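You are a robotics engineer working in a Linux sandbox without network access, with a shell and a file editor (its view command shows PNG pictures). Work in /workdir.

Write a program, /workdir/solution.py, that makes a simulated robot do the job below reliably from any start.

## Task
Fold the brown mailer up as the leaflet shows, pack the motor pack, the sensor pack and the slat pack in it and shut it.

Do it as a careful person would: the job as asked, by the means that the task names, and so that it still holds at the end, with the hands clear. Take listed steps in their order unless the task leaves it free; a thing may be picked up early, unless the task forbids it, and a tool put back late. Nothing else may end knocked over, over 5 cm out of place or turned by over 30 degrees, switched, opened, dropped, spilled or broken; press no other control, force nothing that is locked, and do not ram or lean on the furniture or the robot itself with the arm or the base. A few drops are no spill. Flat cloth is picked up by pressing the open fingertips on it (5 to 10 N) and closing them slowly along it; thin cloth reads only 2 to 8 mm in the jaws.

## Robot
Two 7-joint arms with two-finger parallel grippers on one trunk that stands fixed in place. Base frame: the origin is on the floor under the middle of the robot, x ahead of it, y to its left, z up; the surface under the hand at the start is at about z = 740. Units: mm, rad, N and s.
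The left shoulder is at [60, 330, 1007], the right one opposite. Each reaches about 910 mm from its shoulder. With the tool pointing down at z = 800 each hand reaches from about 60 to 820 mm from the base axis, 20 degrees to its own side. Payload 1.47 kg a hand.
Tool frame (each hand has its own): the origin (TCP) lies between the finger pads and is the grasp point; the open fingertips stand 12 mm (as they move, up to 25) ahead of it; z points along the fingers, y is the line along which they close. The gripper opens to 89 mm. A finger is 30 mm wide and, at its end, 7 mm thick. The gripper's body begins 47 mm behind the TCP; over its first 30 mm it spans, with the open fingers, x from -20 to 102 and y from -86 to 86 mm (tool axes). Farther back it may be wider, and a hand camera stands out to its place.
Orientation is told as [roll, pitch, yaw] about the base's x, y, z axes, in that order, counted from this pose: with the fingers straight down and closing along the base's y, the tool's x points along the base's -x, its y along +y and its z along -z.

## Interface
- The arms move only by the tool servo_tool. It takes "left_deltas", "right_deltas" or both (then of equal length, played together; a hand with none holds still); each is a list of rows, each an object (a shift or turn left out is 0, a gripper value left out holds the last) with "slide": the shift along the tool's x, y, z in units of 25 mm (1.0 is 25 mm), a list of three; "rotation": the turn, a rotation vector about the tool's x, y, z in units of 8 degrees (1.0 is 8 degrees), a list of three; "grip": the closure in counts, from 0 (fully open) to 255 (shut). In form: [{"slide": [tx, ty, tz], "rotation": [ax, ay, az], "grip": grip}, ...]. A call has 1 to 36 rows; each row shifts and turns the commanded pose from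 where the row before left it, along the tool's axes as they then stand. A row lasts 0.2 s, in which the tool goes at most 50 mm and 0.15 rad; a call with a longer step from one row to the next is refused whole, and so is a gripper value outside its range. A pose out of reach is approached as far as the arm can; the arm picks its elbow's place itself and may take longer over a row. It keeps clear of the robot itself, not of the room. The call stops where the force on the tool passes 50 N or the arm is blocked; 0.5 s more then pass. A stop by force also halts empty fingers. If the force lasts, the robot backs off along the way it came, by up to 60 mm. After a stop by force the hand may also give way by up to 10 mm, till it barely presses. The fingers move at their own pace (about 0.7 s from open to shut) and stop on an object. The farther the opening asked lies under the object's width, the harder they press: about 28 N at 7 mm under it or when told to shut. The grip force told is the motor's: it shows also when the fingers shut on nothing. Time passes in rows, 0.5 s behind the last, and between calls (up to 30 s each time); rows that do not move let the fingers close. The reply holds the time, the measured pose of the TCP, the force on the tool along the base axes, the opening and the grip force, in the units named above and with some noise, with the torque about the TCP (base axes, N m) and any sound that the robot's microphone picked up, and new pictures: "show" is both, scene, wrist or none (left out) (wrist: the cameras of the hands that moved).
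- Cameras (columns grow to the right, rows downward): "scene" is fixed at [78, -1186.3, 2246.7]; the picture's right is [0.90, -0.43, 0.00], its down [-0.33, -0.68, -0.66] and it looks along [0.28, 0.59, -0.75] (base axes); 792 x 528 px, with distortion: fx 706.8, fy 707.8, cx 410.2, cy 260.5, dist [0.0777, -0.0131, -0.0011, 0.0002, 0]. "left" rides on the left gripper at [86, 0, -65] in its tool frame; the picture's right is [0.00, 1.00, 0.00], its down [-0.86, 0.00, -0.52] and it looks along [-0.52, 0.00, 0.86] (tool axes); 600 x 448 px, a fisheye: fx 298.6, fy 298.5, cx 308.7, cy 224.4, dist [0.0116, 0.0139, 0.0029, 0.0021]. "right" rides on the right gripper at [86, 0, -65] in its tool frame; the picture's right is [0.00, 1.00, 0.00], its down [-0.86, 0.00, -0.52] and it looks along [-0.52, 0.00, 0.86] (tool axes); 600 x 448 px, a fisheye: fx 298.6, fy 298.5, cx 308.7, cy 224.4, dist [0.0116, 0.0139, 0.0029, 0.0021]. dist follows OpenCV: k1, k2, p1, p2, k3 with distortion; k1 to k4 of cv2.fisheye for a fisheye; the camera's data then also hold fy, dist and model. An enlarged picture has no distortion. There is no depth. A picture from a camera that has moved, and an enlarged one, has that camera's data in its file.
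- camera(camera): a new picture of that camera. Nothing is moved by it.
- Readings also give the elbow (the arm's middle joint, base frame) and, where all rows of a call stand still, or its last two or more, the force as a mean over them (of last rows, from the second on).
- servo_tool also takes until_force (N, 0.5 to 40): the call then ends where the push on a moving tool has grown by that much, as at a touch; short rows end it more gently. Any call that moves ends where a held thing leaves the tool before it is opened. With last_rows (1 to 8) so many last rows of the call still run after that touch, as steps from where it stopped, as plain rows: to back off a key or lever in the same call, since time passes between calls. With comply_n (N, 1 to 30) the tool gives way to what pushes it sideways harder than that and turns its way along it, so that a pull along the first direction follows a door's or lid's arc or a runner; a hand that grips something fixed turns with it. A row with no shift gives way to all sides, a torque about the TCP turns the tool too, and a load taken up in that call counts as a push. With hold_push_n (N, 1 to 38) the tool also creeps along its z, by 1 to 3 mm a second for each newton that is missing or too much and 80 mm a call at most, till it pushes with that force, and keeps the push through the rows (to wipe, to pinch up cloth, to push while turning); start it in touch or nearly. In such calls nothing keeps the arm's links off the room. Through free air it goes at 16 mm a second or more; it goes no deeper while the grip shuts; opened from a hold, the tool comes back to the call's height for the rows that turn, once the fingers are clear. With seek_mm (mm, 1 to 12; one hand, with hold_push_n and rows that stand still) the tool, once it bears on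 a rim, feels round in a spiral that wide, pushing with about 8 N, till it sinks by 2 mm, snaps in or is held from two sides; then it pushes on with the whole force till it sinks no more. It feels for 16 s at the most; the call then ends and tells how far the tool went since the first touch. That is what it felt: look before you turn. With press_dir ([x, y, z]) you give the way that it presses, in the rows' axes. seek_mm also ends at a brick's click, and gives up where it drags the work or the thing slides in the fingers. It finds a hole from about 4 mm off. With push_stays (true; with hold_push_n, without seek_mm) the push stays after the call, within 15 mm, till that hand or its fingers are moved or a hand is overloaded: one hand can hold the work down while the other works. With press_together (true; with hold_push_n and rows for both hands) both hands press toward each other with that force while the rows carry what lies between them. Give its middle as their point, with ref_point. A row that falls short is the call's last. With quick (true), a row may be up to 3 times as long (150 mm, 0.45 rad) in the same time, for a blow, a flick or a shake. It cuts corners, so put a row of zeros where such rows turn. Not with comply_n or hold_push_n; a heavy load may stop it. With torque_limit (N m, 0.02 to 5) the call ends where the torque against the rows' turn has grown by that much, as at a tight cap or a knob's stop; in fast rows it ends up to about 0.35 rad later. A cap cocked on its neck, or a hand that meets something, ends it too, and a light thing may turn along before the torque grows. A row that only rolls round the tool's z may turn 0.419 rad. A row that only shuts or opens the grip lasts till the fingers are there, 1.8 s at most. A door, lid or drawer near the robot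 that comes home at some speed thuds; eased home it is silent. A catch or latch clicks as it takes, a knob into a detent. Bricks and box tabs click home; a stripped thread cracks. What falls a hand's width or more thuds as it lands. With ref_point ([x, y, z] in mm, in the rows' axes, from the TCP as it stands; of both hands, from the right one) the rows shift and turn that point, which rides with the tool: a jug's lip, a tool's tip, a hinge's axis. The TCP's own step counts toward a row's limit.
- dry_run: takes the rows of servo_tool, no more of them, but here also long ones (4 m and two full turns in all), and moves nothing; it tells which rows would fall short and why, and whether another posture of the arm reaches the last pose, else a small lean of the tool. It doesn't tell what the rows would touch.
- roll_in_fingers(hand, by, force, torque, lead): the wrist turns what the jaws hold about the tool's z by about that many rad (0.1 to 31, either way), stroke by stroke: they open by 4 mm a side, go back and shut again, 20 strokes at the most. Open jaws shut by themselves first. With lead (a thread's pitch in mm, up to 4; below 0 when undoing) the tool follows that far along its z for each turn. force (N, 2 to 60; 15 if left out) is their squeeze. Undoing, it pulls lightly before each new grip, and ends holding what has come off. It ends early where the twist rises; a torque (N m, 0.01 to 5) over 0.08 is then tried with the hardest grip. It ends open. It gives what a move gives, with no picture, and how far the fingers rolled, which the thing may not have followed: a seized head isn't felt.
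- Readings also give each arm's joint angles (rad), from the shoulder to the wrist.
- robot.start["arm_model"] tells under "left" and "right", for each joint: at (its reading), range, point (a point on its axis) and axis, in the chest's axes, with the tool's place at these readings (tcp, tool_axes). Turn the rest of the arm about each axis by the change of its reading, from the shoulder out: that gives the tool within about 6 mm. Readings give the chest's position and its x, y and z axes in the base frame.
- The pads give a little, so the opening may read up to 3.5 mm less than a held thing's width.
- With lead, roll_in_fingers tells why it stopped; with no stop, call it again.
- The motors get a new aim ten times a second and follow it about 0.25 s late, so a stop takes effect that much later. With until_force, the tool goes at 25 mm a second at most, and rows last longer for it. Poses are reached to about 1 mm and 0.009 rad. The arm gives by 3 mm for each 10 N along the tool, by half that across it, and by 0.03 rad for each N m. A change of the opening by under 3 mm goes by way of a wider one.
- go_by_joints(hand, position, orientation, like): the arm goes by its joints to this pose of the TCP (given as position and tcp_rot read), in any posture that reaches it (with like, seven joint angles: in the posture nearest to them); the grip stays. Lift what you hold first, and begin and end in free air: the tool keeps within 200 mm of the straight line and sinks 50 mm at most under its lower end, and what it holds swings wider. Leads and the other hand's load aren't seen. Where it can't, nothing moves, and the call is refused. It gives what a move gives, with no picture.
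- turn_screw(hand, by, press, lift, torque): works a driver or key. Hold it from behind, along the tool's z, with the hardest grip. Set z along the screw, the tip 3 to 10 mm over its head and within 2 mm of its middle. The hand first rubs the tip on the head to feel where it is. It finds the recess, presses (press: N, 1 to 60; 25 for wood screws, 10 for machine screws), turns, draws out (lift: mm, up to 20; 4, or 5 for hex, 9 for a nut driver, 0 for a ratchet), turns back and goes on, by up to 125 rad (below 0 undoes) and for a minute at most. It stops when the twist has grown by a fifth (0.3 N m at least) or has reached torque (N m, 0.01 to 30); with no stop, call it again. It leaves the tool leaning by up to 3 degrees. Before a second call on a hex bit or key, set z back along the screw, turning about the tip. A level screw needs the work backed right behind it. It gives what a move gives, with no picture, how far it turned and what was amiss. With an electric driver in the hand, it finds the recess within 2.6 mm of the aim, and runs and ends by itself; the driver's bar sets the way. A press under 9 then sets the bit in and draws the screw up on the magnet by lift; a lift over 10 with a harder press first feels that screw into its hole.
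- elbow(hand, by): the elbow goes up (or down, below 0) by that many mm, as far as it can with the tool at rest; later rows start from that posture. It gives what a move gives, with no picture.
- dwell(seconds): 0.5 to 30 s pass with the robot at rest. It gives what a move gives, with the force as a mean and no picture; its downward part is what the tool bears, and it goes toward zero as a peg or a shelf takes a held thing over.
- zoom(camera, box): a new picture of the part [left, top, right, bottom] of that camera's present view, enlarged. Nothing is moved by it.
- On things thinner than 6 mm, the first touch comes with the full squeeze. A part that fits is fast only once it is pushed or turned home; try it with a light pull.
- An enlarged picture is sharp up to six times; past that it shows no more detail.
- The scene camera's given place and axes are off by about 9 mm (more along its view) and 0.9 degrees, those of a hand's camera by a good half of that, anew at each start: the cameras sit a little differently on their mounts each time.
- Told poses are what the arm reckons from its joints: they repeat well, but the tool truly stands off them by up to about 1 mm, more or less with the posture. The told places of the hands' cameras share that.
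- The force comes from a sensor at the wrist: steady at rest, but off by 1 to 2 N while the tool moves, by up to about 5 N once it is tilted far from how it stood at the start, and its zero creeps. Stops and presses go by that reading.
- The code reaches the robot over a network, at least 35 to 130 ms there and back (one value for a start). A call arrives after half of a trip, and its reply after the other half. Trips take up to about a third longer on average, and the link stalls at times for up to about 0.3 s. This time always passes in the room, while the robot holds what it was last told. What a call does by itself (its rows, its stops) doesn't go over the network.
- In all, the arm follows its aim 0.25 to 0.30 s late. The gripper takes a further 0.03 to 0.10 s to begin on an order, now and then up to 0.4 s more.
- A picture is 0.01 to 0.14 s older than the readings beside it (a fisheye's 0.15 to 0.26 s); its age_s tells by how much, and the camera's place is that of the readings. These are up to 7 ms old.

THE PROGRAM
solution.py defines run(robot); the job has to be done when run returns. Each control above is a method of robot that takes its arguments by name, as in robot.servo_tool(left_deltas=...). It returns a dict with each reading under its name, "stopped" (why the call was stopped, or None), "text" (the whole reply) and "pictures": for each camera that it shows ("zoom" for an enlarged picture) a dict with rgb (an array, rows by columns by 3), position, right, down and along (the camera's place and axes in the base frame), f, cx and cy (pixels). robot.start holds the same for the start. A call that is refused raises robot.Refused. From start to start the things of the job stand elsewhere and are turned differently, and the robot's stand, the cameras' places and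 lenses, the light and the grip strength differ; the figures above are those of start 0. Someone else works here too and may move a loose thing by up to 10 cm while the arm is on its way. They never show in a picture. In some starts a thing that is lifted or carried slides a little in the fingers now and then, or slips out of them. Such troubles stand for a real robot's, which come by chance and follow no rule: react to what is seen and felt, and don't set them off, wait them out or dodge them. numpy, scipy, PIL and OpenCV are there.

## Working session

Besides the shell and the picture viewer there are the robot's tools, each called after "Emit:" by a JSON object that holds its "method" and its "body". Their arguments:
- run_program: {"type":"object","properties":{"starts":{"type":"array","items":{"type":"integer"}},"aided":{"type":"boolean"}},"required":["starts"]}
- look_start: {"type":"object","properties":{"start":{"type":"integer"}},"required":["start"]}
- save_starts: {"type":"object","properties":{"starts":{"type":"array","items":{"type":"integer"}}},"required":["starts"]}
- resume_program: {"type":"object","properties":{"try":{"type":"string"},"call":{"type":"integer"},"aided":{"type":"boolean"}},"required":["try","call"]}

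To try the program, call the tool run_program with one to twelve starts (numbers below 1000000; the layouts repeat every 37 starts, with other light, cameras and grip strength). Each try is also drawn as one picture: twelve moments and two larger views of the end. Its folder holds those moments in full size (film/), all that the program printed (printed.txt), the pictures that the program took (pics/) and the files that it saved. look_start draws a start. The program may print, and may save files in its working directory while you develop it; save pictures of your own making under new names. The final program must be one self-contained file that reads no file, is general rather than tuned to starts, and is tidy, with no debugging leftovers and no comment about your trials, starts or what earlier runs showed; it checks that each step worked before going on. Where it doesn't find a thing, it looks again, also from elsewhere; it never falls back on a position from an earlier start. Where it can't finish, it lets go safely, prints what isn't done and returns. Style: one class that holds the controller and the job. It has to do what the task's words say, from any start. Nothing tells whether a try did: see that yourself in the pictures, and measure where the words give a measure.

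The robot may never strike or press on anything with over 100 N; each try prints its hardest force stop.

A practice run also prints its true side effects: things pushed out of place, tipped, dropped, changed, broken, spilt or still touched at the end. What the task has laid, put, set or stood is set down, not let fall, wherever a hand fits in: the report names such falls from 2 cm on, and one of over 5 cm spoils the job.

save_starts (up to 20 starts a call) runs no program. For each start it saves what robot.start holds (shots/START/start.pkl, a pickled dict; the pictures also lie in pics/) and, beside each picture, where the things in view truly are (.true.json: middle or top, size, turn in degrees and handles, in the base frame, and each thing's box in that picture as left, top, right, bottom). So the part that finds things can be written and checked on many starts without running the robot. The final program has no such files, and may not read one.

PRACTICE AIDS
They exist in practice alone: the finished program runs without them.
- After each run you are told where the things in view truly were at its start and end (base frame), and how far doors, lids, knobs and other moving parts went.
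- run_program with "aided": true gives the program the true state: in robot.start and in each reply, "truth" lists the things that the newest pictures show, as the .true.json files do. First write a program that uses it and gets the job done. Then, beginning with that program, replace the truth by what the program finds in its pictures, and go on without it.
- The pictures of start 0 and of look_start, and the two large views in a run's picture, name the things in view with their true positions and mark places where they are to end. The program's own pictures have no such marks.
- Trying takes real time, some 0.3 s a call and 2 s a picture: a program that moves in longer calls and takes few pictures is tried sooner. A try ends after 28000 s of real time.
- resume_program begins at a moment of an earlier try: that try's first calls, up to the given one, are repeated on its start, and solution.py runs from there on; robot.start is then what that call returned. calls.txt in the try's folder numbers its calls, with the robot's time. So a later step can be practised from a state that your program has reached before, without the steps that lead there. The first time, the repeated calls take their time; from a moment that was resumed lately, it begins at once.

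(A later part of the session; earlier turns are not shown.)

```bash
cd /workdir && sed -n 1,470p dev/main.py
```

```text
"""Folds the brown mailer, packs the three packs in it and shuts it.

The mailer's frame has its origin on the table under the middle of the mailer's
floor, x towards its right wall, y towards its lid and z up. Lengths are in mm,
angles in degrees unless a name says otherwise.
"""
from collections import namedtuple
from contextlib import contextmanager, suppress
from functools import partial
from itertools import takewhile

import cv2
import numpy as np
from scipy.ndimage import binary_fill_holes, map_coordinates
from scipy.optimize import least_squares
from scipy.spatial.transform import Rotation

Pose = namedtuple("Pose", "p R opening")
View = namedtuple("View", "hand picture clear card telling")
Panel = namedtuple("Panel", "parent hinge axis outline")
Pack = namedtuple("Pack", "size grip_height ink")
X, Y, Z = np.eye(3)
BOTH = ("left", "right")
# The hand that works on each side of the mailer once its lid is towards the robot.
HANDS = {1: "left", -1: "right"}
TOOL_DOWN = np.diag([-1.0, 1.0, -1.0])
TABLE = 740.0
OPEN = 88.8
HALF_CARD = 1.4
HALF_FINGER = 15.5
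SCOOP = (-15.0, -40.0, 84.5)
PIVOT = np.array([0.0, 45.0, 0.0])
# Inside corners of the blank's outline, right then left: the corner and the outward normals of its two edges.
NOOKS = [((x * side, y), (side, 0), (across * side, along)) for side in (1, -1)
         for x, y, across, along in ((135, -55.5, 0, -1), (135, 55.5, 0, 1), (72.5, 214.4, 0.324, 0.946))]
# Pairs of those corners between which two fingertips hold the blank.
CAGES = [(0, 4), (0, 5), (3, 1), (3, 2), (4, 0), (5, 0), (1, 3), (2, 3)]
# A pack's ink is how much red, green and blue its print takes out of its label's white.
PACKS = {"sensor pack": Pack((36, 66, 20), 10.5, (0.50, 0.13, 0.58)),
         "slat pack": Pack((32, 56, 20), 10.5, (-0.05, 0.30, 0.62)),
         "motor pack": Pack((42, 72, 26), 18.7, (0.60, 0.42, 0.08))}
PACK_LEAN = 11.0
# Where the packs wait, from the grey table's near left corner.
PARKING = {"motor pack": (80, -50), "sensor pack": (40, 55), "slat pack": (40, 145)}
# Behind and left of these points, from the same corner, lie the folded shirts and the other table's work.
TAKEN = [(165, -255), (125, 25)]
BASKET = -765.0
# Boxes round a hand in its tool frame, without the fingers: links, body and wrist, camera.
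HAND_BOXES = [((-15, -86, -75), (15, 86, -35)), ((-45, -55, -290), (45, 55, -47)), ((38, -18, -128), (114, 18, -64))]


def vec(*values):
    return np.array(values, float)


def unit(v):
    return np.asarray(v, float) / (np.linalg.norm(v) + 1e-12)


def sin(angle):
    return np.sin(np.radians(angle))


def cos(angle):
    return np.cos(np.radians(angle))


def heading(v):
    return np.degrees(np.arctan2(v[1], v[0]))


def wrap(angle, period=360.0):
    return (angle + period / 2) % period - period / 2


def turn(rotvec):
    """Rotation matrix of a rotation vector given in degrees."""
    return cv2.Rodrigues(np.radians(np.asarray(rotvec, float)))[0]


def turn_of(R):
    return np.degrees(Rotation.from_matrix(R).as_rotvec())


def apart(a, b):
    """How far two poses are apart, a degree counted as a millimetre."""
    return np.linalg.norm(a.p - b.p) + np.linalg.norm(turn_of(a.R.T @ b.R))


def tip_ahead(opening):
    """How far the fingertips stand ahead of the TCP at this opening."""
    return np.sqrt(54.7 ** 2 - (opening / 2 - 9.4) ** 2) - 29.5


def blend(keys, step):
    """Rows of numbers between the key rows, about `step` apart in the first column."""
    keys = np.array(keys, float)
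    rows = [keys[0]]
    for a, b in zip(keys, keys[1:]):
        count = max(1, int(np.ceil(abs(b[0] - a[0]) / step)))
        rows += list(np.linspace(a, b, count + 1)[1:])
    return rows


def make_panels():
    """The blank's panels, parents first; those of the left and right side are named (name, -1) and (name, 1)."""
    middle = {
        "floor": (None, 0, [(88.3, -54), (88.3, 54)]),
        "front wall": ("floor", -54, [(85.8, -54), (85.8, -114.5), (10.5, -114.5), (7.4, -107), (1, -104)]),
        "back wall": ("floor", 54, [(85.8, 54), (85.8, 115.2)]),
        "lid": ("back wall", 115.2, [(78, 115.2), (78, 213), (72.5, 219.4)]),
        "flap": ("lid", 219.4, [(72.5, 219.4), (72.5, 258), (67, 269.5), (56, 275)])}
    ear = [(85, 56.5), (135, 56.5), (135, 97), (111, 111), (85, 112)]
    sided = {
        "front ear": ("front wall", 85, [(x, -y) for x, y in ear]),
        "back ear": ("back wall", 85, ear),
        "wing": ("lid", 77.2, [(77, 117), (92, 121), (104, 128), (118, 143), (129, 162), (129, 195), (77, 212.5)]),
        "outer wall": ("floor", 88.3, [(88.3, -55.5), (149.3, -55.5), (149.3, 55.5), (88.3, 55.5)]),
        "wall top": ("outer wall", 149.3, [(149.3, -51.5), (156, -51.5), (156, 51.5), (149.3, 51.5)]),
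        "inner wall": ("wall top", 156, [(156, -51.5), (216.5, -48.5), (216.5, 48.5), (156, 51.5)])}

    def both_faces(corners):
        line = np.vstack([np.linspace(a, b, int(np.hypot(*np.subtract(b, a)) / 7) + 1, endpoint=False)
                          for a, b in zip(corners, corners[1:] + corners[:1])])
        return np.array([np.c_[line, np.full(len(line), z)] for z in (0, 2 * HALF_CARD)])

    panels = {name: Panel(parent, vec(0, y, HALF_CARD), np.sign(y) * X,
                          both_faces(half + [(-a, b) for a, b in half[::-1]]))
              for name, (parent, y, half) in middle.items()}
    for side in (-1, 1):
        for name, (parent, x, corners) in sided.items():
            panels[name, side] = Panel(parent if parent in middle else (parent, side), vec(side * x, 0, HALF_CARD),
                                       -side * Y, both_faces(corners) * (side, 1, 1))
    return panels


PANELS = make_panels()


def mailer_outlines(station, folds):
    """The outlines of both faces of all panels in the base frame; a station is x, y and yaw."""
    frames, outlines = {None: (turn(Z * station[2]), vec(station[0], station[1], TABLE))}, []
    for name, panel in PANELS.items():
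        R, p = frames[panel.parent]
        bent = R @ turn(panel.axis * folds.get(name, 0.0))
        frames[name] = bent, p + (R - bent) @ panel.hinge
        outlines += list(panel.outline @ bent.T + frames[name][1])
    return outlines


def project(picture, mount, points):
    """Pixels of a hand camera for these points; `mount` is the shift and turn by which the camera sits off."""
    axes = np.array([picture["right"], picture["down"], picture["along"]]).T
    q = ((points - picture["position"]) @ axes - mount[:3]) @ turn(mount[3:])
    radius = np.hypot(q[..., 0], q[..., 1]) + 1e-9
    angle = np.arctan2(radius, q[..., 2])
    scale = angle * np.polyval([*picture["dist"][::-1], 1], np.minimum(angle, 1.4) ** 2) / radius
    return q[..., :2] * scale[..., None] * (picture["f"], picture["fy"]) + (picture["cx"], picture["cy"])


def card_mask(rgb, clear):
    """The largest patch of brown card in a picture."""
    smooth = cv2.GaussianBlur(rgb.astype(np.float32), (0, 0), 1.0) + 4
    warm, red = np.log(smooth[..., 0] / smooth[..., 2]), np.log(smooth[..., 0] / smooth[..., 1])
    lit = clear & (smooth[..., 0] > 25)
    grey = lit & (np.abs(warm + 0.05) < 0.25)
    warm, red = warm - np.median(warm[grey]), red - np.median(red[grey])
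    brown = lit & (warm > 0.2) & (red > 0.12 * warm) & (red < 0.62 * warm)
    if not brown.any():
        return brown
    card = (brown & (warm > 0.5 * np.median(warm[brown]))).astype(np.uint8)
    card = cv2.morphologyEx(cv2.medianBlur(card, 3), cv2.MORPH_CLOSE, np.ones((5, 5), np.uint8))
    _, labels, stats, _ = cv2.connectedComponentsWithStats(card)
    areas = np.r_[0, stats[1:, cv2.CC_STAT_AREA]]
    return (areas > 0.15 * areas.max())[labels]


def telling_mask(rgb, clear, card):
    """The pixels that show either card or surely no mailer: not its shaded inside, nor what lies in it."""
    hull = np.zeros(card.shape, np.uint8)
    if card.any():
        cv2.fillConvexPoly(hull, cv2.convexHull(cv2.findNonZero(np.uint8(card))), 1)
    unknown = (hull > 0) & (~clear | (cv2.blur(rgb, (3, 3)).max(axis=2) < 32))
    return clear & (card | ~binary_fill_holes(card | unknown))


def pack_match(image, step, name):
    """How well the top of this pack, lengthwise down the image, matches round each pixel of a view from above."""
    (width, length, _), _, ink = PACKS[name]

    def colour(x, y, *size, source=image):
        mean = cv2.blur(source, [int(extent / step) | 1 for extent in size])
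        return np.roll(mean, (-round(y / step), -round(x / step)), (0, 1))

    def step_between(a, b):
        return np.linalg.norm((a - b) / label, axis=2)

    label = np.maximum(colour(0, 0, 0.86 * width, 0.42 * length), 30)
    weakest, strongest = [[colour(side * 0.2 * width, 0, 0.4 * width, 0.36 * length, source=channel) for side in (-1, 1)]
                          for channel in (image.min(axis=2), image.max(axis=2))]
    whiteness = np.minimum(*weakest) / np.maximum(np.maximum(*strongest), 40)
    inks, edges, tests = [], [], [2.5 * (whiteness - 0.53)]
    for end in (-1, 1):
        y, size = 0.37 * end * length, 0.22 * length
        printed = colour(0, y, 0.9 * width, size)
        taken = 1 - printed / label
        amount = taken @ unit(ink)
        beside = [step_between(printed, colour(side * (width / 2 + 4), y, 5, size)) for side in (-1, 1)]
        inks.append(amount - 2 * np.linalg.norm(taken - amount[..., None] * unit(ink), axis=2))
        glare = printed.max(axis=2) > 248
        tests += [inks[-1] + 0.3 * glare, 1.5 * np.maximum(*beside)]
        edges += [step_between(*[colour(0, end * (length / 2 + d), width, 3) for d in (-2, 2)]),
                  step_between(*[colour(end * (width / 2 + d), 0, 3, length) for d in (-2, 2)])]
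    seen = cv2.erode(np.uint8(image[..., 0] + image[..., 2] > 0), np.ones((int(length / step), int(width / step) + 6), np.uint8))
    return seen * np.min(tests + [np.maximum(*inks)], axis=0) * np.mean(np.sqrt(edges), axis=0) ** 2


class MailerJob:
    def __init__(self, robot):
        self.robot = robot
        self.reply = robot.start
        self.shoulder = {"left": vec(60, 330, 1007), "right": vec(60, -330, 1007)}
        self.aim = {hand: self.measured(hand) for hand in BOTH}
        self.room = None
        self.folds = {}
        self.springy = {"back wall", "lid"}
        self.mount = {hand: np.zeros(6) for hand in BOTH}
        self.station = vec(560, -200, 0)
        self.views = []
        self.clicks = 0

    @property
    def origin(self):
        return vec(*self.station[:2], TABLE)

    @property
    def yaw(self):
        return self.station[2]

    # ---- readings and motion ----

    def call(self, control, **arguments):
        """Calls one of the robot's controls, keeps its readings and counts the clicks that it heard."""
        self.reply = {**self.reply, **getattr(self.robot, control)(**arguments)}
        self.clicks += sum(line.count("click") for line in self.reply["text"].splitlines() if line.startswith("heard"))
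        return self.reply

    def measured(self, hand):
        R = Rotation.from_euler("xyz", self.reply[hand + "_tcp_rot"]).as_matrix() @ TOOL_DOWN
        return Pose(vec(*self.reply[hand + "_position"]), R, self.reply[hand + "_opening"])

    def pinches(self, hand, layers=None):
        """Whether this hand's jaws are shut on card, or on so many layers of it."""
        opening = self.measured(hand).opening
        return self.aim[hand].opening == 0 and (abs(opening - 3 * layers) < 1 + layers if layers else opening > 1.5)

    def resync(self, hand):
        self.aim[hand] = self.measured(hand)._replace(opening=self.aim[hand].opening)

    def send(self, paths, **options):
        """One servo call: each hand goes through its poses, one pose a row."""
        rows = {}
        for hand, path in paths.items():
            rows[hand + "_deltas"] = [
                {"slide": (a.R.T @ (b.p - a.p) / 25).tolist(),
                 "rotation": (turn_of(a.R.T @ b.R) / 8).tolist(),
                 "grip": int(np.clip(round(255 * (1 - b.opening / OPEN)), 0, 255))}
                for a, b in zip([self.aim[hand]] + path, path)]
            self.aim[hand] = path[-1]
        self.call("servo_tool", **rows, **options)
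        trouble = self.reply["stopped"] or ("out of reach" in self.reply["text"] and "out of reach")
        if trouble or options:
            for hand in paths:
                self.resync(hand)
        return trouble

    def wrist_angles(self, hand, pose):
        """The tool's lean (a rotation vector) and the heading of its camera.

        The heading is counted so that it never passes the arm's own shoulder,
        where the last joint has its stop.
        """
        axis = np.cross(-Z, pose.R[:, 2])
        lean = unit(axis) * np.degrees(np.arctan2(np.linalg.norm(axis), -pose.R[2, 2]))
        outward = heading(pose.p - 200 * pose.R[:, 2] - self.shoulder[hand])
        return np.r_[lean, outward + wrap(heading(turn(-lean) @ pose.R[:, 0]) - outward)]

    def steps(self, hand, poses, speed, free=False):
        """Rows from the present aim through the poses; `free` unwinds the wrist on the way."""
        rows = []
        for a, b in zip([self.aim[hand], *poses], poses):
            start, end = self.wrist_angles(hand, a), self.wrist_angles(hand, b)
            if not free:
                end[3] = start[3] + wrap(end[3] - start[3])
            swing = np.linalg.norm(end[:3] - start[:3]) + abs(end[3] - start[3])
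            count = int(np.ceil(max(np.linalg.norm(b.p - a.p) / (0.2 * speed), swing / 8.3, 1)))
            for t in np.arange(1, count + 1) / count:
                w = start + t * (end - start)
                R = turn(w[:3]) @ turn(Z * (w[3] + 180)) @ TOOL_DOWN
                rows.append(Pose(a.p + t * (b.p - a.p), R, a.opening + t * (b.opening - a.opening)))
        return rows

    def play(self, rows):
        """Sends the rows of one hand or both; a stop that only tells of a moving hand's lost touch is passed over."""
        holders = [hand for hand in BOTH if hand not in rows and self.pinches(hand)]
        while count := max(map(len, rows.values())):
            rows = {hand: path + path[-1:] * (count - len(path)) for hand, path in rows.items()}
            trouble, done = self.send({hand: path[:36] for hand, path in rows.items()}), 36
            if not all(map(self.pinches, holders)):
                raise RuntimeError("the mailer slipped out of the jaws")
            if trouble and "left the tool" not in trouble:
                raise RuntimeError(f"a move ended early ({trouble})")
            if trouble:
                gaps = [[apart(row, self.aim[hand]) for row in path[:36]] for hand, path in rows.items()]
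                done = min(np.argmin(np.sum(gaps, axis=0)) + 1, count - 1)
            rows = {hand: self.steps(hand, path[done:], 240.0) for hand, path in rows.items()}

    def move(self, hand, *poses, speed=120.0):
        self.play({hand: self.steps(hand, poses, speed)})

    def together(self, poses):
        """These hands go through their poses at once, in free air."""
        self.play({hand: self.steps(hand, path, 230.0, free=True) for hand, path in poses.items()})
        for hand in poses:
            self.resync(hand)

    def fly(self, hand, *poses):
        self.together({hand: poses})

    def straighten(self, hand):
        """Brings the elbow back over the line from shoulder to hand, before the shoulder winds up to its stop."""
        joints = self.reply[hand + "_joint angles"]
        if abs(joints[2]) < 0.5:
            return
        side = 1 if hand == "left" else -1
        outward = heading(self.aim[hand].p - self.shoulder[hand])
        like = np.radians([-side * outward, 15, 0, 90, 0, 80, side * wrap(heading(self.aim[hand].R[:, 0]) - outward)])
        with suppress(self.robot.Refused):
            self.call("go_by_joints", hand=hand, position=list(self.reply[hand + "_position"]),
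                      orientation=list(self.reply[hand + "_tcp_rot"]), like=like.tolist())
            self.resync(hand)

    def above(self, pose, height):
        """The same pose with the TCP at this height over the table."""
        return pose._replace(p=vec(pose.p[0], pose.p[1], TABLE + height))

    def shifted(self, pose, shift):
        """The same pose shifted along the mailer's axes."""
        return pose._replace(p=pose.p + turn(Z * self.yaw) @ shift)

    def swung(self, pose, point, rotvec):
        """The same pose turned round a point, about the mailer's axes."""
        R = turn(turn(Z * self.yaw) @ rotvec)
        return pose._replace(p=point + R @ (pose.p - point), R=R @ pose.R)

    def wait(self, seconds):
        self.call("dwell", seconds=seconds)

    def grip(self, hand, opening):
        self.send({hand: [self.aim[hand]._replace(opening=opening)]})
        return self.measured(hand).opening

    def touch(self, hand, shift, newtons=3.0):
        """Goes along the mailer's axes till the hand meets something; tells whether it did."""
        rows = self.steps(hand, [self.shifted(self.aim[hand], shift)], max(10.0, np.linalg.norm(shift) / 7))
        return bool(self.send({hand: rows}, until_force=newtons))

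    def press(self, hand, newtons, rows):
        """Presses straight down through the rows and goes on pressing afterwards."""
        self.send({hand: rows}, hold_push_n=newtons, press_dir=(-self.aim[hand].R[2]).tolist(), push_stays=True)

    def back_off(self, hand):
        """Sets down or lets go of what the hand holds and draws it back along its fingers, or else to its own side."""
        with suppress(RuntimeError, self.robot.Refused):
            self.resync(hand)
            opening = self.measured(hand).opening
            if opening > self.aim[hand].opening + 1:
                if opening > 15:
                    self.touch(hand, -150 * Z)
                self.grip(hand, min(opening + 14, OPEN))
        for shift in (-90 * self.aim[hand].R[:, 2], 0.4 * self.shoulder[hand] * Y + 30 * Z):
            with suppress(RuntimeError, self.robot.Refused):
                return self.move(hand, self.aim[hand]._replace(p=self.aim[hand].p + shift), speed=80.0)

    @contextmanager
    def guarded(self, *hands):
        """Ends a move that has gone wrong by drawing these hands back; the next look tells what is to do."""
        try:
            yield
        except RuntimeError as trouble:
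            print(f"Drawing back: {trouble}.")
            for hand in hands:
                self.back_off(hand)

    # ---- seeing ----

    def pixels(self, view, points):
        return project(view.picture, self.mount[view.hand], points)

    def view(self, hand, picture=None):
        """A picture of this hand's camera, with the pixels that no hand hides and those that show card."""
        picture = picture or self.call("camera", camera=hand)["pictures"][hand]
        clear = np.zeros(picture["rgb"].shape[:2], np.uint8)
        cv2.circle(clear, (int(picture["cx"]), int(picture["cy"])), int(picture["f"]), 1, -1)
        clear = cv2.erode(clear, np.ones((7, 7), np.uint8), borderValue=0)
        lattice = np.array(list(np.ndindex(3, 3, 3))) / 2
        for other in BOTH:
            pose = self.measured(other)
            half, tip = pose.opening / 2, tip_ahead(pose.opening)
            boxes = [box for side in (-1, 1) for box in (((-17, side * (half - 2), -35), (19, side * (half + 16), tip + 3)),
                                                         ((-15, side * half, -50), (17, side * (half + 32), tip - 38)))]
            for low, high in boxes + (HAND_BOXES if other != hand else [((-20, -86, -60), (30, 86, -42))]):
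                corners = pose.p + (low + lattice * np.subtract(high, low)) @ pose.R.T
                corners = corners[(corners - picture["position"]) @ picture["along"] > 0]
                if len(corners):
                    hull = cv2.convexHull(project(picture, self.mount[hand], corners).astype(np.int32))
                    cv2.fillConvexPoly(clear, hull, 0)
        card = card_mask(picture["rgb"], clear > 0)
        return View(hand, picture, clear > 0, card, telling_mask(picture["rgb"], clear > 0, card))

    def silhouette(self, view, outlines):
        shape = np.zeros(view.card.shape, np.uint8)
        pixels = np.round(16 * self.pixels(view, np.vstack(outlines))).astype(np.int32)
        for polygon in np.split(pixels, np.cumsum([len(outline) for outline in outlines[:-1]])):
            cv2.fillPoly(shape, [polygon], 1, shift=4)
        return shape > 0

    def mismatch(self, views, station, folds):
        """The share of the mailer's picture in which model and views disagree."""
        outlines = mailer_outlines(station, {**self.folds, **folds})
        shapes = [self.silhouette(view, outlines) & view.telling for view in views]
        return (sum(np.sum(shape ^ view.card) + 200 for shape, view in zip(shapes, views))
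                / sum(np.sum(shape | view.card) + 200 for shape, view in zip(shapes, views)))

    def centred(self, views, station, folds):
        """The station shifted till the middle of the model's silhouette lies on that of the card."""
        for _ in range(3):
            outlines = mailer_outlines(station, {**self.folds, **folds})
            middle, slopes, gaps = np.vstack(outlines).mean(axis=0), [0.01 * np.eye(2)], [np.zeros(2)]
            for view in views:
                shapes = view.card, self.silhouette(view, outlines) & view.telling
                card, model = [vec(m["m10"], m["m01"], m["m00"] + 1) for m in map(cv2.moments, np.uint8(shapes))]
                weight = min(card[2], model[2]) / 1e4
                slopes.append(weight * (self.pixels(view, middle + np.array([X, Y])) - self.pixels(view, middle)).T)
                gaps.append(weight * (card[:2] / card[2] - model[:2] / model[2]))
            station = station + np.r_[np.linalg.lstsq(np.vstack(slopes), np.hstack(gaps), rcond=None)[0], 0]
        return station

    def fit(self, views, station, folds, calibrate=False):
        """Station and fold angles, or station and camera mounts, for which the model's rim lies on the card's."""
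        names, hands = list(folds), list(self.mount) if calibrate else []
        first = values = np.hstack([station, [folds[name] for name in names], *[self.mount[hand] for hand in hands], 0])
        spread = np.hstack([[100] * 3, [2] * len(names), [8, 8, 8, 0.8, 0.8, 0.8] * len(hands), 0.2])
        depths = [sum(sign * np.maximum(cv2.distanceTransform(np.uint8(area), cv2.DIST_L2, 5) - 0.5, 0)
                      for sign, area in ((1, view.card), (-1, ~view.card))) for view in views]

        def model(values):
            self.mount.update(zip(hands, values[3 + len(names):-1].reshape(-1, 6)))
            return mailer_outlines(values[:3], {**self.folds, **dict(zip(names, values[3:]))})

        def rim(view, outlines):
            inner = cv2.erode(np.uint8(self.silhouette(view, outlines)), np.ones((3, 3), np.uint8))
            usable = cv2.erode(np.uint8(view.telling), np.ones((7, 7), np.uint8)) > inner
            return map_coordinates(np.uint8(usable), self.pixels(view, np.vstack(outlines)).T[::-1], order=0) > 0

        def errors(values):
            points = np.vstack(model(values))
            return np.hstack([map_coordinates(depth, self.pixels(view, points[chosen]).T[::-1], float, 1, "nearest")
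                              - values[-1] for view, depth, chosen in zip(views, depths, rims)] + [(values - first) / spread])
```

```bash
cd /workdir && sed -n 470,900p dev/main.py
```

```text
        for tolerance in (5.0, 2.0, 1.0):
            rims = [rim(view, model(values)) for view in views]
            values = least_squares(errors, values, bounds=(first - 6 * spread, first + 6 * spread),
                                   loss="cauchy", f_scale=tolerance, max_nfev=15).x
        model(values)
        return values[:3], dict(zip(names, values[3:]))

    def find_mailer(self, views, guess, folds, turns):
        """Station, these fold angles refined, and mismatch of the mailer, sought at these turns from a guess."""
        searched = min((self.centred(views, guess + angle * Z, folds) for angle in turns),
                       key=lambda station: self.mismatch(views, station, folds))
        fits = [self.fit(views, station, folds) for station in (guess, searched)]
        return min([(*fit, self.mismatch(views, *fit)) for fit in fits], key=lambda fit: fit[2])

    def from_above(self, view, station, reach, step, height):
        """The view laid on a level plane round a station, with each point's x and y and its pixel in the view."""
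        line = np.arange(-reach, reach + step, step)
        grid = np.dstack(np.meshgrid(line, line)) @ turn(Z * station[2])[:2, :2].T + station[:2]
        pixels = self.pixels(view, np.dstack([grid, np.full(grid.shape[:2], TABLE + height)])).astype(np.float32)
        image = cv2.remap(np.float32(view.picture["rgb"] * view.clear[..., None]), pixels, None, cv2.INTER_LINEAR)
        return image, grid, pixels

    def find_pack(self, view, name, middle, reach, inside=False):
        """The match, x, y and yaw of the likeliest place of a pack round a point, in the box or on the free table."""
        best, top = vec(0, middle[0], middle[1], 0), PACKS[name].size[2] + 2 * HALF_CARD * inside
        box = np.uint8(self.silhouette(view, mailer_outlines(self.station, self.folds)) & bool(self.folds))
        for reach, step, turns in ((reach + 45, 3.0, range(0, 180, 15)), (56, 1.0, range(-12, 13, 2))):
            found = []
            for angle in turns:
                image, grid, pixels = self.from_above(view, best[1:] + angle * Z, reach, step, top)
                if inside:
                    elsewhere = np.any(abs((grid - self.station[:2]) @ turn(Z * self.yaw)[:2, :2]) > (68, 40), axis=2)
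                else:
                    taken = np.all([grid < self.room] + [grid > self.room + corner for corner in TAKEN], axis=3)
                    elsewhere = taken.any(axis=0) | (cv2.remap(box, pixels, None, cv2.INTER_NEAREST) > 0)
                match = np.where(elsewhere, -1, pack_match(image, step, name))
                found.append((match.max(), *grid.reshape(-1, 2)[np.argmax(match)], best[3] + angle))
            best = vec(*max(found))
        return best

    def find_corner(self, view):
        """The near right corner of the blue table, or None."""
        image, grid, _ = self.from_above(view, vec(350, 330, 0), 330, 2.0, 0.0)
        hue, saturation, value = cv2.split(cv2.cvtColor(cv2.blur(image, (3, 3)), cv2.COLOR_RGB2HSV))
        _, labels, stats, _ = cv2.connectedComponentsWithStats(np.uint8((abs(hue - 196) < 13) & (saturation > 0.4) & (value > 45)))
        areas = np.r_[0, stats[1:, cv2.CC_STAT_AREA]]
        if areas.max() < 2000:
            return None
        blue = labels == np.argmax(areas)
        fronts, sides = [np.where(blue, grid[..., k], np.inf).min(axis=1 - k) for k in (0, 1)]
        return vec(*[np.percentile(line[np.isfinite(line)], 15) for line in (fronts, sides)])

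    def upright(self, hand, spot, height, camera):
        """The open hand pointing down, as near to this spot and camera heading as the arm allows."""
        shoulder = self.shoulder[hand][:2]
        outward = np.asarray(spot[:2]) - shoulder
        spot = shoulder + unit(outward) * np.clip(np.linalg.norm(outward), 300, 770 - 0.55 * height)
        camera = heading(outward) + np.clip(wrap(camera - heading(outward)), -150, 150)
        return Pose(vec(*spot, TABLE + height), self.attitude(0, 0, camera), OPEN)

    def lookout(self, hand, camera=0.0, height=315.0):
        """The pose from which this hand overlooks the mailer from its own side."""
        side = 1 if hand == "left" else -1
        middle = np.vstack(mailer_outlines(self.station, self.folds)).mean(axis=0)
        return self.upright(hand, middle + (30, 220 * side, 0), height, camera * side)

    def look(self, poses):
        """Views from these poses, to which the hands go up first and then across."""
        with self.guarded(*poses):
            self.together({hand: [self.above(self.aim[hand], max(self.aim[hand].p[2] - TABLE, 190)), pose]
                           for hand, pose in poses.items()})
        for hand in poses:
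            self.straighten(hand)
        self.wait(0.5)
        return [self.view(hand) for hand in poses]

    def survey(self, goal=(), *misses, hands=BOTH, margin=0.004):
        """Takes the mailer's station and folds over from a look, repeated if it is not where it was expected.

        Tells whether the folds are those of the goal, that is, no miss fits better by more than the margin.
        """
        loose = {name: self.folds[name] for name in sorted(self.springy) if name in self.folds}
        for camera, swing, limit in ((0, 30, 0.13), (0, 180, 0.1), (50, 180, 0.12), (100, 180, 0.12), (25, 180, 0.16)):
            self.views = self.look({hand: self.lookout(hand, camera) for hand in hands})
            fits = [self.find_mailer(self.views, self.station, {**loose, **dict(folds)}, range(-swing, swing + 1, 15))
                    for folds in (goal, *misses)]
            station, folds, mismatch = best = min(fits, key=lambda fit: fit[2] + margin * (fit is not fits[0]))
            expected = np.hypot(*(station - self.station)[:2]) < 45
            if mismatch < 0.22:
                self.station = station
            if mismatch < limit and expected:
                self.folds.update(folds)
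                return best is fits[0]
        raise RuntimeError("the mailer does not look as it should")

    def achieve(self, action, goal, *misses, hands=BOTH):
        """Repeats an action of these hands till the mailer is seen with the fold angles of the goal."""
        for margin in (0.004, 0.012, 0.02, 0.02):
            with self.guarded(*hands):
                action()
            if self.survey(goal, *misses, hands=hands, margin=margin):
                return
        raise RuntimeError("a fold does not stay")

    # ---- poses in the mailer's frame ----

    @staticmethod
    def attitude(lean_x, lean_y, camera):
        """Tool axes for a wrist that leans towards x and y, with the camera at this heading."""
        return turn(vec(-lean_y, lean_x, 0)) @ turn(Z * (camera + 180)) @ TOOL_DOWN

    @staticmethod
    def bulge(R, normal):
        """How far the middle of the shut fingertips stands off a plane that they touch."""
        n = R.T @ normal
        return max(HALF_FINGER * abs(n[0]) + 6 * abs(n[1]), 8 * abs(n[0]) + 13.5 * abs(n[1]) - 9 * abs(n[2]))

    def at(self, tip, R, opening=0.0, side=1):
        """The pose with the middle of the fingertips at `tip`; side -1 mirrors it to the left."""
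        mirror = np.diag([side, 1.0, 1.0])
        frame = turn(Z * self.yaw)
        R = frame @ mirror @ R @ np.diag([1.0, side, 1.0])
        return Pose(self.origin + frame @ mirror @ tip - tip_ahead(opening) * R[:, 2], R, opening)

    def sweep(self, hinge, flat, inward, keys, side=1, step=7.0):
        """Poses in which the shut fingers push a flap round its crease.

        A key is (fold angle, radius, lean to x, lean to y, camera heading).
        """
        poses = []
        for angle, radius, *attitude in blend(keys, step):
            R = self.attitude(*attitude)
            along = cos(angle) * flat + sin(angle) * inward
            normal = sin(angle) * flat - cos(angle) * inward
            poses.append(self.at(hinge + radius * along + (self.bulge(R, normal) + HALF_CARD) * normal, R, side=side))
        return poses

    def edge_sweep(self, hinge, flat, length, face, keys, side=1):
        """Poses in which a narrow side of the shut fingers pushes a flap up by its far edge.

        A key is (fold angle, lean to x, lean to y, camera heading); `face` is 1 for the camera's side.
        """
        poses = []
        for angle, *attitude in blend(keys, 5.0):
            R = self.attitude(*attitude)
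            edge = hinge + length * (cos(angle) * flat + sin(angle) * Z)
            poses.append(self.at(edge + 17 * R[:, 2] - face * (HALF_FINGER + HALF_CARD) * R[:, 0], R, side=side))
        return poses

    def scoop(self, hinge_y, length, last):
        """Poses in which the left hand takes the overhanging front edge up on its slanted fingers."""
        hinge = vec(25 if hinge_y < 0 else -25, hinge_y, HALF_CARD)
        return (self.edge_sweep(hinge, -Y, length, 1, [(-500 / length, *SCOOP), (50, *SCOOP)])
                + self.sweep(hinge, -Y, Z, [(50, length - 17, *SCOOP)] + last)[1:])

    def hold(self, hand, pose, approach=80 * Z, newtons=24.0):
        self.fly(hand, self.shifted(pose, approach), self.shifted(pose, 12 * Z))
        self.move(hand, self.shifted(pose, 3 * Z))
        self.press(hand, newtons, [self.aim[hand]] * 5)

    def rise(self, hand, height):
        self.fly(hand, self.above(self.aim[hand], height))

    def bench(self, depth, y, limits, yaw):
        """A station this far behind the table's edge, as near to y as the limits from its left end allow."""
        return vec(self.room[0] + depth, np.clip(y, *(self.room[1] + vec(*limits))), yaw)

    # ---- the blank and the room ----

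    def look_round(self):
        """Finds the blank, the cameras' true mounts and the near left corner of the grey table."""
        views = [self.view(hand, self.reply["pictures"][hand]) for hand in BOTH]
        for _ in range(3):
            self.station = self.find_mailer(views, self.station, {}, range(0, 360, 15))[0]
            views = []
            for camera, height in ((170, 260), (90, 190), (0, 315)):
                views += self.look({hand: self.lookout(hand, camera, height) for hand in BOTH})
            self.station, _, mismatch = self.find_mailer(views, self.station, {}, range(-30, 31, 15))
            if mismatch < 0.14:
                break
        else:
            raise RuntimeError("the mailer's blank is nowhere to be seen")
        self.station = self.fit(views, self.station, {}, calibrate=True)[0]
        for spot in ((400, 200), (450, 380), (300, 60)):
            corner = self.find_corner(*self.look({"left": self.upright("left", spot, 315, 0)}))
            if corner is not None:
                self.room = corner + (160, 0)
                return
        raise RuntimeError("the blue table is nowhere to be seen")

    def nook_pose(self, hand, nook, station, gap):
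        """The shut fingertips on the table in an inside corner of the blank, its pivot at the station."""
        frame = turn(Z * station[2])
        corner = vec(station[0], station[1], TABLE) + frame @ (vec(*nook[0], 0) - PIVOT)
        outward = (corner - self.shoulder[hand])[:2]
        lean = np.clip((np.linalg.norm(outward) - 670) / 4.5, 0, 25)
        R = turn(Z * heading(outward)) @ self.attitude(-lean, 0, 90)
        normals = np.c_[nook[1:], (0, 0)] @ frame.T
        standoff = gap + abs(normals @ R[:, :2]) @ (HALF_FINGER, 5)
        tip = corner + np.r_[np.linalg.solve(normals[:, :2], standoff), self.bulge(R, Z)]
        return Pose(tip - tip_ahead(0) * R[:, 2], R, 0.0)

    def within_bounds(self, poses):
        """Whether these poses are in reach, on the free part of the table and clear of each other's arms."""
        arms = []
        for hand, pose in poses.items():
            outward, spot = (pose.p - self.shoulder[hand])[:2], pose.p[:2] - self.room
            free = np.all(spot > (5, BASKET + 35)) and np.any(spot + 15 < TAKEN[0])
            if not (free and 280 < np.linalg.norm(outward) < 785):
                return False
            arms.append(np.linspace(pose.p[:2] - 0.6 * outward, pose.p[:2], 12))
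        return len(arms) == 1 or np.linalg.norm(arms[0][:, None] - arms[1], axis=2).min() > 150

    def course(self, nooks, stations):
        """The pivot's way through the stations, as far as the hands can go in these corners."""
        course = [self.station + turn(Z * self.yaw) @ PIVOT]
        for station in stations:
            count = int(np.linalg.norm((station - course[-1]) * (1, 1, 3)) / 8) + 1
            course += list(np.linspace(course[-1], station, count + 1)[1:])
        return list(takewhile(lambda station: self.within_bounds(
            {hand: self.nook_pose(hand, nook, station, 2.5) for hand, nook in nooks.items()}), course))

    def steer(self, nooks, course):
        """Slides the blank along the course with the fingertips that stand on the table in these corners."""
        starts = {hand: self.nook_pose(hand, nook, course[0], 10.0) for hand, nook in nooks.items()}
        self.together({hand: [self.above(pose, 150), self.shifted(pose, 6 * Z)] for hand, pose in starts.items()})
        stops = ([(course[0], gap) for gap in (10, 10, 8, 6, 4)] + [(station, 2.5) for station in course]
                 + [(course[-1], 2.5), (course[-1], 7.0)])
        paths = {}
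        for hand, nook in nooks.items():
            self.touch(hand, -10 * Z)
            lift = (self.aim[hand].p[2] - 2 - starts[hand].p[2]) * Z
            paths[hand] = [self.shifted(self.nook_pose(hand, nook, *stop), lift) for stop in stops]
            paths[hand].append(self.above(paths[hand][-1], 150))
        self.together(paths)
        self.station = course[-1] - turn(Z * course[-1][2]) @ PIVOT

    def lay_blank(self):
        """Lays the blank with its front wall over the table's edge, facing the gap between the shoulders."""
        goal = self.bench(120, -125, (-520, -402), -90)
        goal[2] += heading(goal[:2] - (-100, -125))
        for _ in range(12):
            self.survey()
            frame = turn(Z * self.yaw)
            pivot = self.station + frame @ PIVOT
            goal[2] = self.yaw + wrap(goal[2] - self.yaw)
            if np.all(abs(pivot - goal) < (9, 15, 5)):
                return
            way = [vec(*(self.room + (188, -505 + 35 * max(0, -cos(yaw)) ** 2)), yaw)
                   for yaw in np.linspace(self.yaw, goal[2], int(abs(goal[2] - self.yaw) / 20) * 2)] + [goal]
            cages = [{"left": NOOKS[a], "right": NOOKS[b]} for a, b in CAGES]
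            cages.sort(key=lambda cage: frame[1, :2] @ np.subtract(cage["right"][0], cage["left"][0]))
            plan = max([(cage, self.course(cage, way)) for cage in cages], key=lambda plan: len(plan[1]))
            if len(plan[1]) < 3:
                shoves = [({hand: nook}, self.course({hand: nook}, [pivot + 40 * frame @ unit(PIVOT - (*nook[0], 0))]))
                          for hand in BOTH for nook in NOOKS]
                shoves = [shove for shove in shoves if len(shove[1]) > 2]
                if not shoves:
                    raise RuntimeError("the blank lies out of reach")
                plan = min(shoves, key=lambda shove: np.linalg.norm(shove[1][-1] - way[0]))
            with self.guarded(*plan[0]):
                self.steer(*plan)
        raise RuntimeError("the blank does not come to lie at the table's edge")

    # ---- front and back wall ----

    def break_back_crease(self):
        """Holds the back wall down, stands the floor up and tips it back, which lifts the lid off the table."""
        self.hold("right", self.at(vec(40, 91, 12), self.attitude(22, 27, 95.5)))
        path = self.scoop(54, 168.5, [(103, 142, *SCOOP)])
        start = self.shifted(path[0], -25 * Y)
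        self.fly("left", self.above(start, 150), start)
        self.move("left", *path)
        self.move("left", *path[:10:-1], self.shifted(path[11], vec(0, -50, 20)), speed=150.0)
        self.fly("left", self.at(vec(-200, -60, 190), self.attitude(-30, 0, 30)))
        R = self.attitude(22, 0, 90)
        self.rise("right", 150)
        self.fly("right", self.at(vec(40, -15, 150), R))
        self.move("right", self.at(vec(40, -15, 90), R), self.at(vec(40, -30, 15), R), speed=60.0)
        self.rise("right", 110)

    def raise_back_wall(self):
        """Folds the back wall far past upright and keeps it there, so that it springs back to nearly upright."""
        hinge, first = vec(0, 54, HALF_CARD), min(self.folds["back wall"] - 9, 50)
        up = self.edge_sweep(hinge, Y, 221, -1, [(first, 15, -12, 88), (60, 15, 0, 90), (88, 15, 6, 91)])
        over = self.sweep(hinge, Y, Z, [(92, 204, 15, 14, 92), (103, 185, 15, 24, 93), (116, 145, 15, 25, 93),
                                        (128, 100, 15, 15, 92), (136, 80, 15, 8, 91), (144, 76, 15, 5, 91)])
        self.hold("left", self.at(vec(-147, -5, 8), self.attitude(-38, 0, 90)))
        self.fly("right", self.at(vec(190, 150, 180), self.attitude(15, -8, 90)),
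                 self.shifted(up[0], vec(150, 0, 20)), up[0])
        self.move("right", *up, *over, speed=150.0)
        self.wait(24)
        self.move("right", *over[::-1], self.shifted(over[0], vec(0, 20, 50)), speed=200.0)
        self.rise("left", 110)

    def raise_front_wall(self):
        path = self.scoop(-54, 60.5, [(90, 40, *SCOOP), (144, 46, -15, -34, 85.5)])
        start = self.shifted(path[0], -25 * Y)
        self.fly("right", self.at(vec(200, 70, 260), self.attitude(25, 0, 90)))
        self.hold("right", self.at(vec(82, 14, 8), self.attitude(36, -5, 90)), vec(70, 0, 60))
        self.fly("left", self.at(vec(-165, -140, 110), self.attitude(*SCOOP)), self.above(start, 80), start)
        self.move("left", *path, speed=60.0)
        self.wait(24)
        self.move("left", *path[:13:-2], self.shifted(path[14], vec(0, -20, 50)))
        self.fly("left", self.at(vec(-330, -20, 200), self.attitude(0, 0, 90)))
        self.fly("right", *[self.shifted(self.aim["right"], shift) for shift in (vec(20, 0, 30), vec(90, 0, 90))])

    def raise_walls(self):
        for _ in range(3):
            self.lay_blank()
            with self.guarded(*BOTH):
                self.break_back_crease()
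            if self.survey({"back wall": 37, "lid": 1}, {"back wall": 0, "lid": 0}):
                break
        else:
            raise RuntimeError("the back wall does not come up")
        self.achieve(self.raise_back_wall, *[{"back wall": angle} for angle in (81, 59, 37)])
        self.achieve(self.raise_front_wall, *[{"front wall": angle} for angle in (81, 50, 25, 0)])

    # ---- holding and sliding the mailer ----

    def pinch_card(self, hand, layers):
        self.grip(hand, 0.0)
        if not self.pinches(hand, layers):
            raise RuntimeError(f"the {hand} hand did not get hold of the card")

    def take_front_wall(self):
        def grip(opening):
            return self.at(vec(50, -55, 27), self.attitude(15, -2, 0), opening, -1)

        start = self.shifted(grip(45.0), -6 * Y)
        self.fly("right", self.above(start, 120), start)
        self.move("right", grip(12.0), speed=10.0)
        self.pinch_card("right", 1)

    def hold_side_wall(self, side):
        """Sees to it that the hand on this side holds the box by its side wall."""
        def grip(opening):
            return self.at(vec(85, -12, 34), self.attitude(0, -25, -90), opening, side)

        hand = HANDS[side]
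        for attempt in range(4):
            if self.pinches(hand, 3) and apart(self.aim[hand], grip(0.0)) < 14:
                return
            if self.pinches(hand) or attempt:
                self.back_off(hand)
                self.stand_by(side)
                self.survey(hands=[hand])
            with suppress(RuntimeError):
                self.fly(hand, self.shifted(grip(36.0), vec(0, -35, 85)), grip(36.0))
                self.move(hand, grip(16.0))
                self.grip(hand, 0.0)
        raise RuntimeError(f"the {hand} hand did not get hold of the box")

    def release(self, hand):
        self.grip(hand, 36.0)
        self.fly(hand, self.shifted(self.above(self.aim[hand], 130), -20 * Y))

    def let_go(self, side):
        self.release(HANDS[side])
        self.stand_by(side)

    def stand_by(self, side):
        self.fly(HANDS[side], self.at(vec(200, -60, 170), self.attitude(10, 0, -60), side=side))

    def stands_at(self, station):
        error = self.station - station
        return np.hypot(*error[:2]) < 25 and abs(wrap(error[2])) < 10

    def slide(self, stations):
        """Slides the mailer that the right hand holds through the stations."""
        frame, held, path = turn(Z * self.yaw), self.aim["right"], []
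        spot, R = frame.T @ (held.p - self.origin), frame.T @ held.R
        for station in stations:
            for self.station in np.linspace(self.station, station, int(abs(station[2] - self.yaw) / 7) + 2)[1:]:
                frame = turn(Z * self.yaw)
                path.append(held._replace(p=self.origin + frame @ spot, R=frame @ R))
        self.move("right", *path, speed=90.0)

    def turn_round(self):
        """Takes the mailer by its front wall and turns it clockwise till its lid is towards the robot."""
        middle = self.room + (np.clip(530 - self.room[0], 125, 173), -505)
        depth = np.clip(480 - self.room[0], 80, 100)
        for _ in range(3):
            yaw = self.yaw - 90 - wrap(self.yaw - 180)
            way = [vec(*middle, self.yaw), vec(*middle, yaw)] if abs(self.yaw - yaw) > 25 else []
            goal = self.bench(depth, -60, (-432, -405), yaw)
            self.fly("left", self.upright("left", self.origin + (-20, 380, 0), 290, 0))
            if self.yaw - yaw > 120:
                self.fly("right", self.at(vec(200, -80, 130), self.attitude(10, 0, 150)))
            with self.guarded("right"):
                self.take_front_wall()
                self.slide(way + [goal])
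            self.survey({"front wall": 88}, hands=["left"])
            if self.pinches("right", 1) and self.stands_at(goal):
                return
            self.release("right")
        raise RuntimeError("the mailer could not be turned round")

    def slide_box(self, y=40.0, limits=(-400, -245)):
        """Slides the box along the table's edge, by default to where both hands reach over it beside the packs."""
        goal = self.bench(75, y, limits, self.yaw + wrap(90 - self.yaw))
        for _ in range(4):
            if self.stands_at(goal):
                return
            self.fly("left", self.upright("left", self.room + (40, 100), 280, 0))
            self.hold_side_wall(-1)
            with self.guarded("right"):
                self.slide([goal])
                self.let_go(-1)
            self.survey(hands=["left"])
        raise RuntimeError("the box could not be slid along the table")

    # ---- ears and side walls ----

    def push_ears(self, side):
        hand = HANDS[side]
        path = self.sweep(vec(85, 57, 26), X, -Y, [(-25, 38, 40, 5, 0), (30, 38, 40, 0, 0), (90, 36, 38, -10, -15),
                                                   (120, 36, 25, -18, -45), (158, 40, 8, -20, -75)], side, 10.0)
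        self.fly(hand, self.at(vec(200, -20, 120), self.attitude(30, 0, 0), side=side),
                 self.shifted(path[0], vec(60 * side, 0, 40)), path[0])
        self.move(hand, *path)
        self.wait(4)
        self.move(hand, *path[:9:-1], self.shifted(path[10], vec(45 * side, -10, 50)))
        path = self.sweep(vec(85, -57, 22), X, Y, [(-25, 36, 8, 0, 0), (90, 36, 8, 0, -20), (158, 40, 0, 0, -20)],
                          side, 10.0)
        self.fly(hand, self.shifted(path[0], vec(40 * side, 0, 55)), self.shifted(path[0], 50 * Z), path[0])
        self.move(hand, *path)
        self.wait(4)
        self.move(hand, *path[:8:-1], self.shifted(path[9], vec(10 * side, 0, 60)))
```

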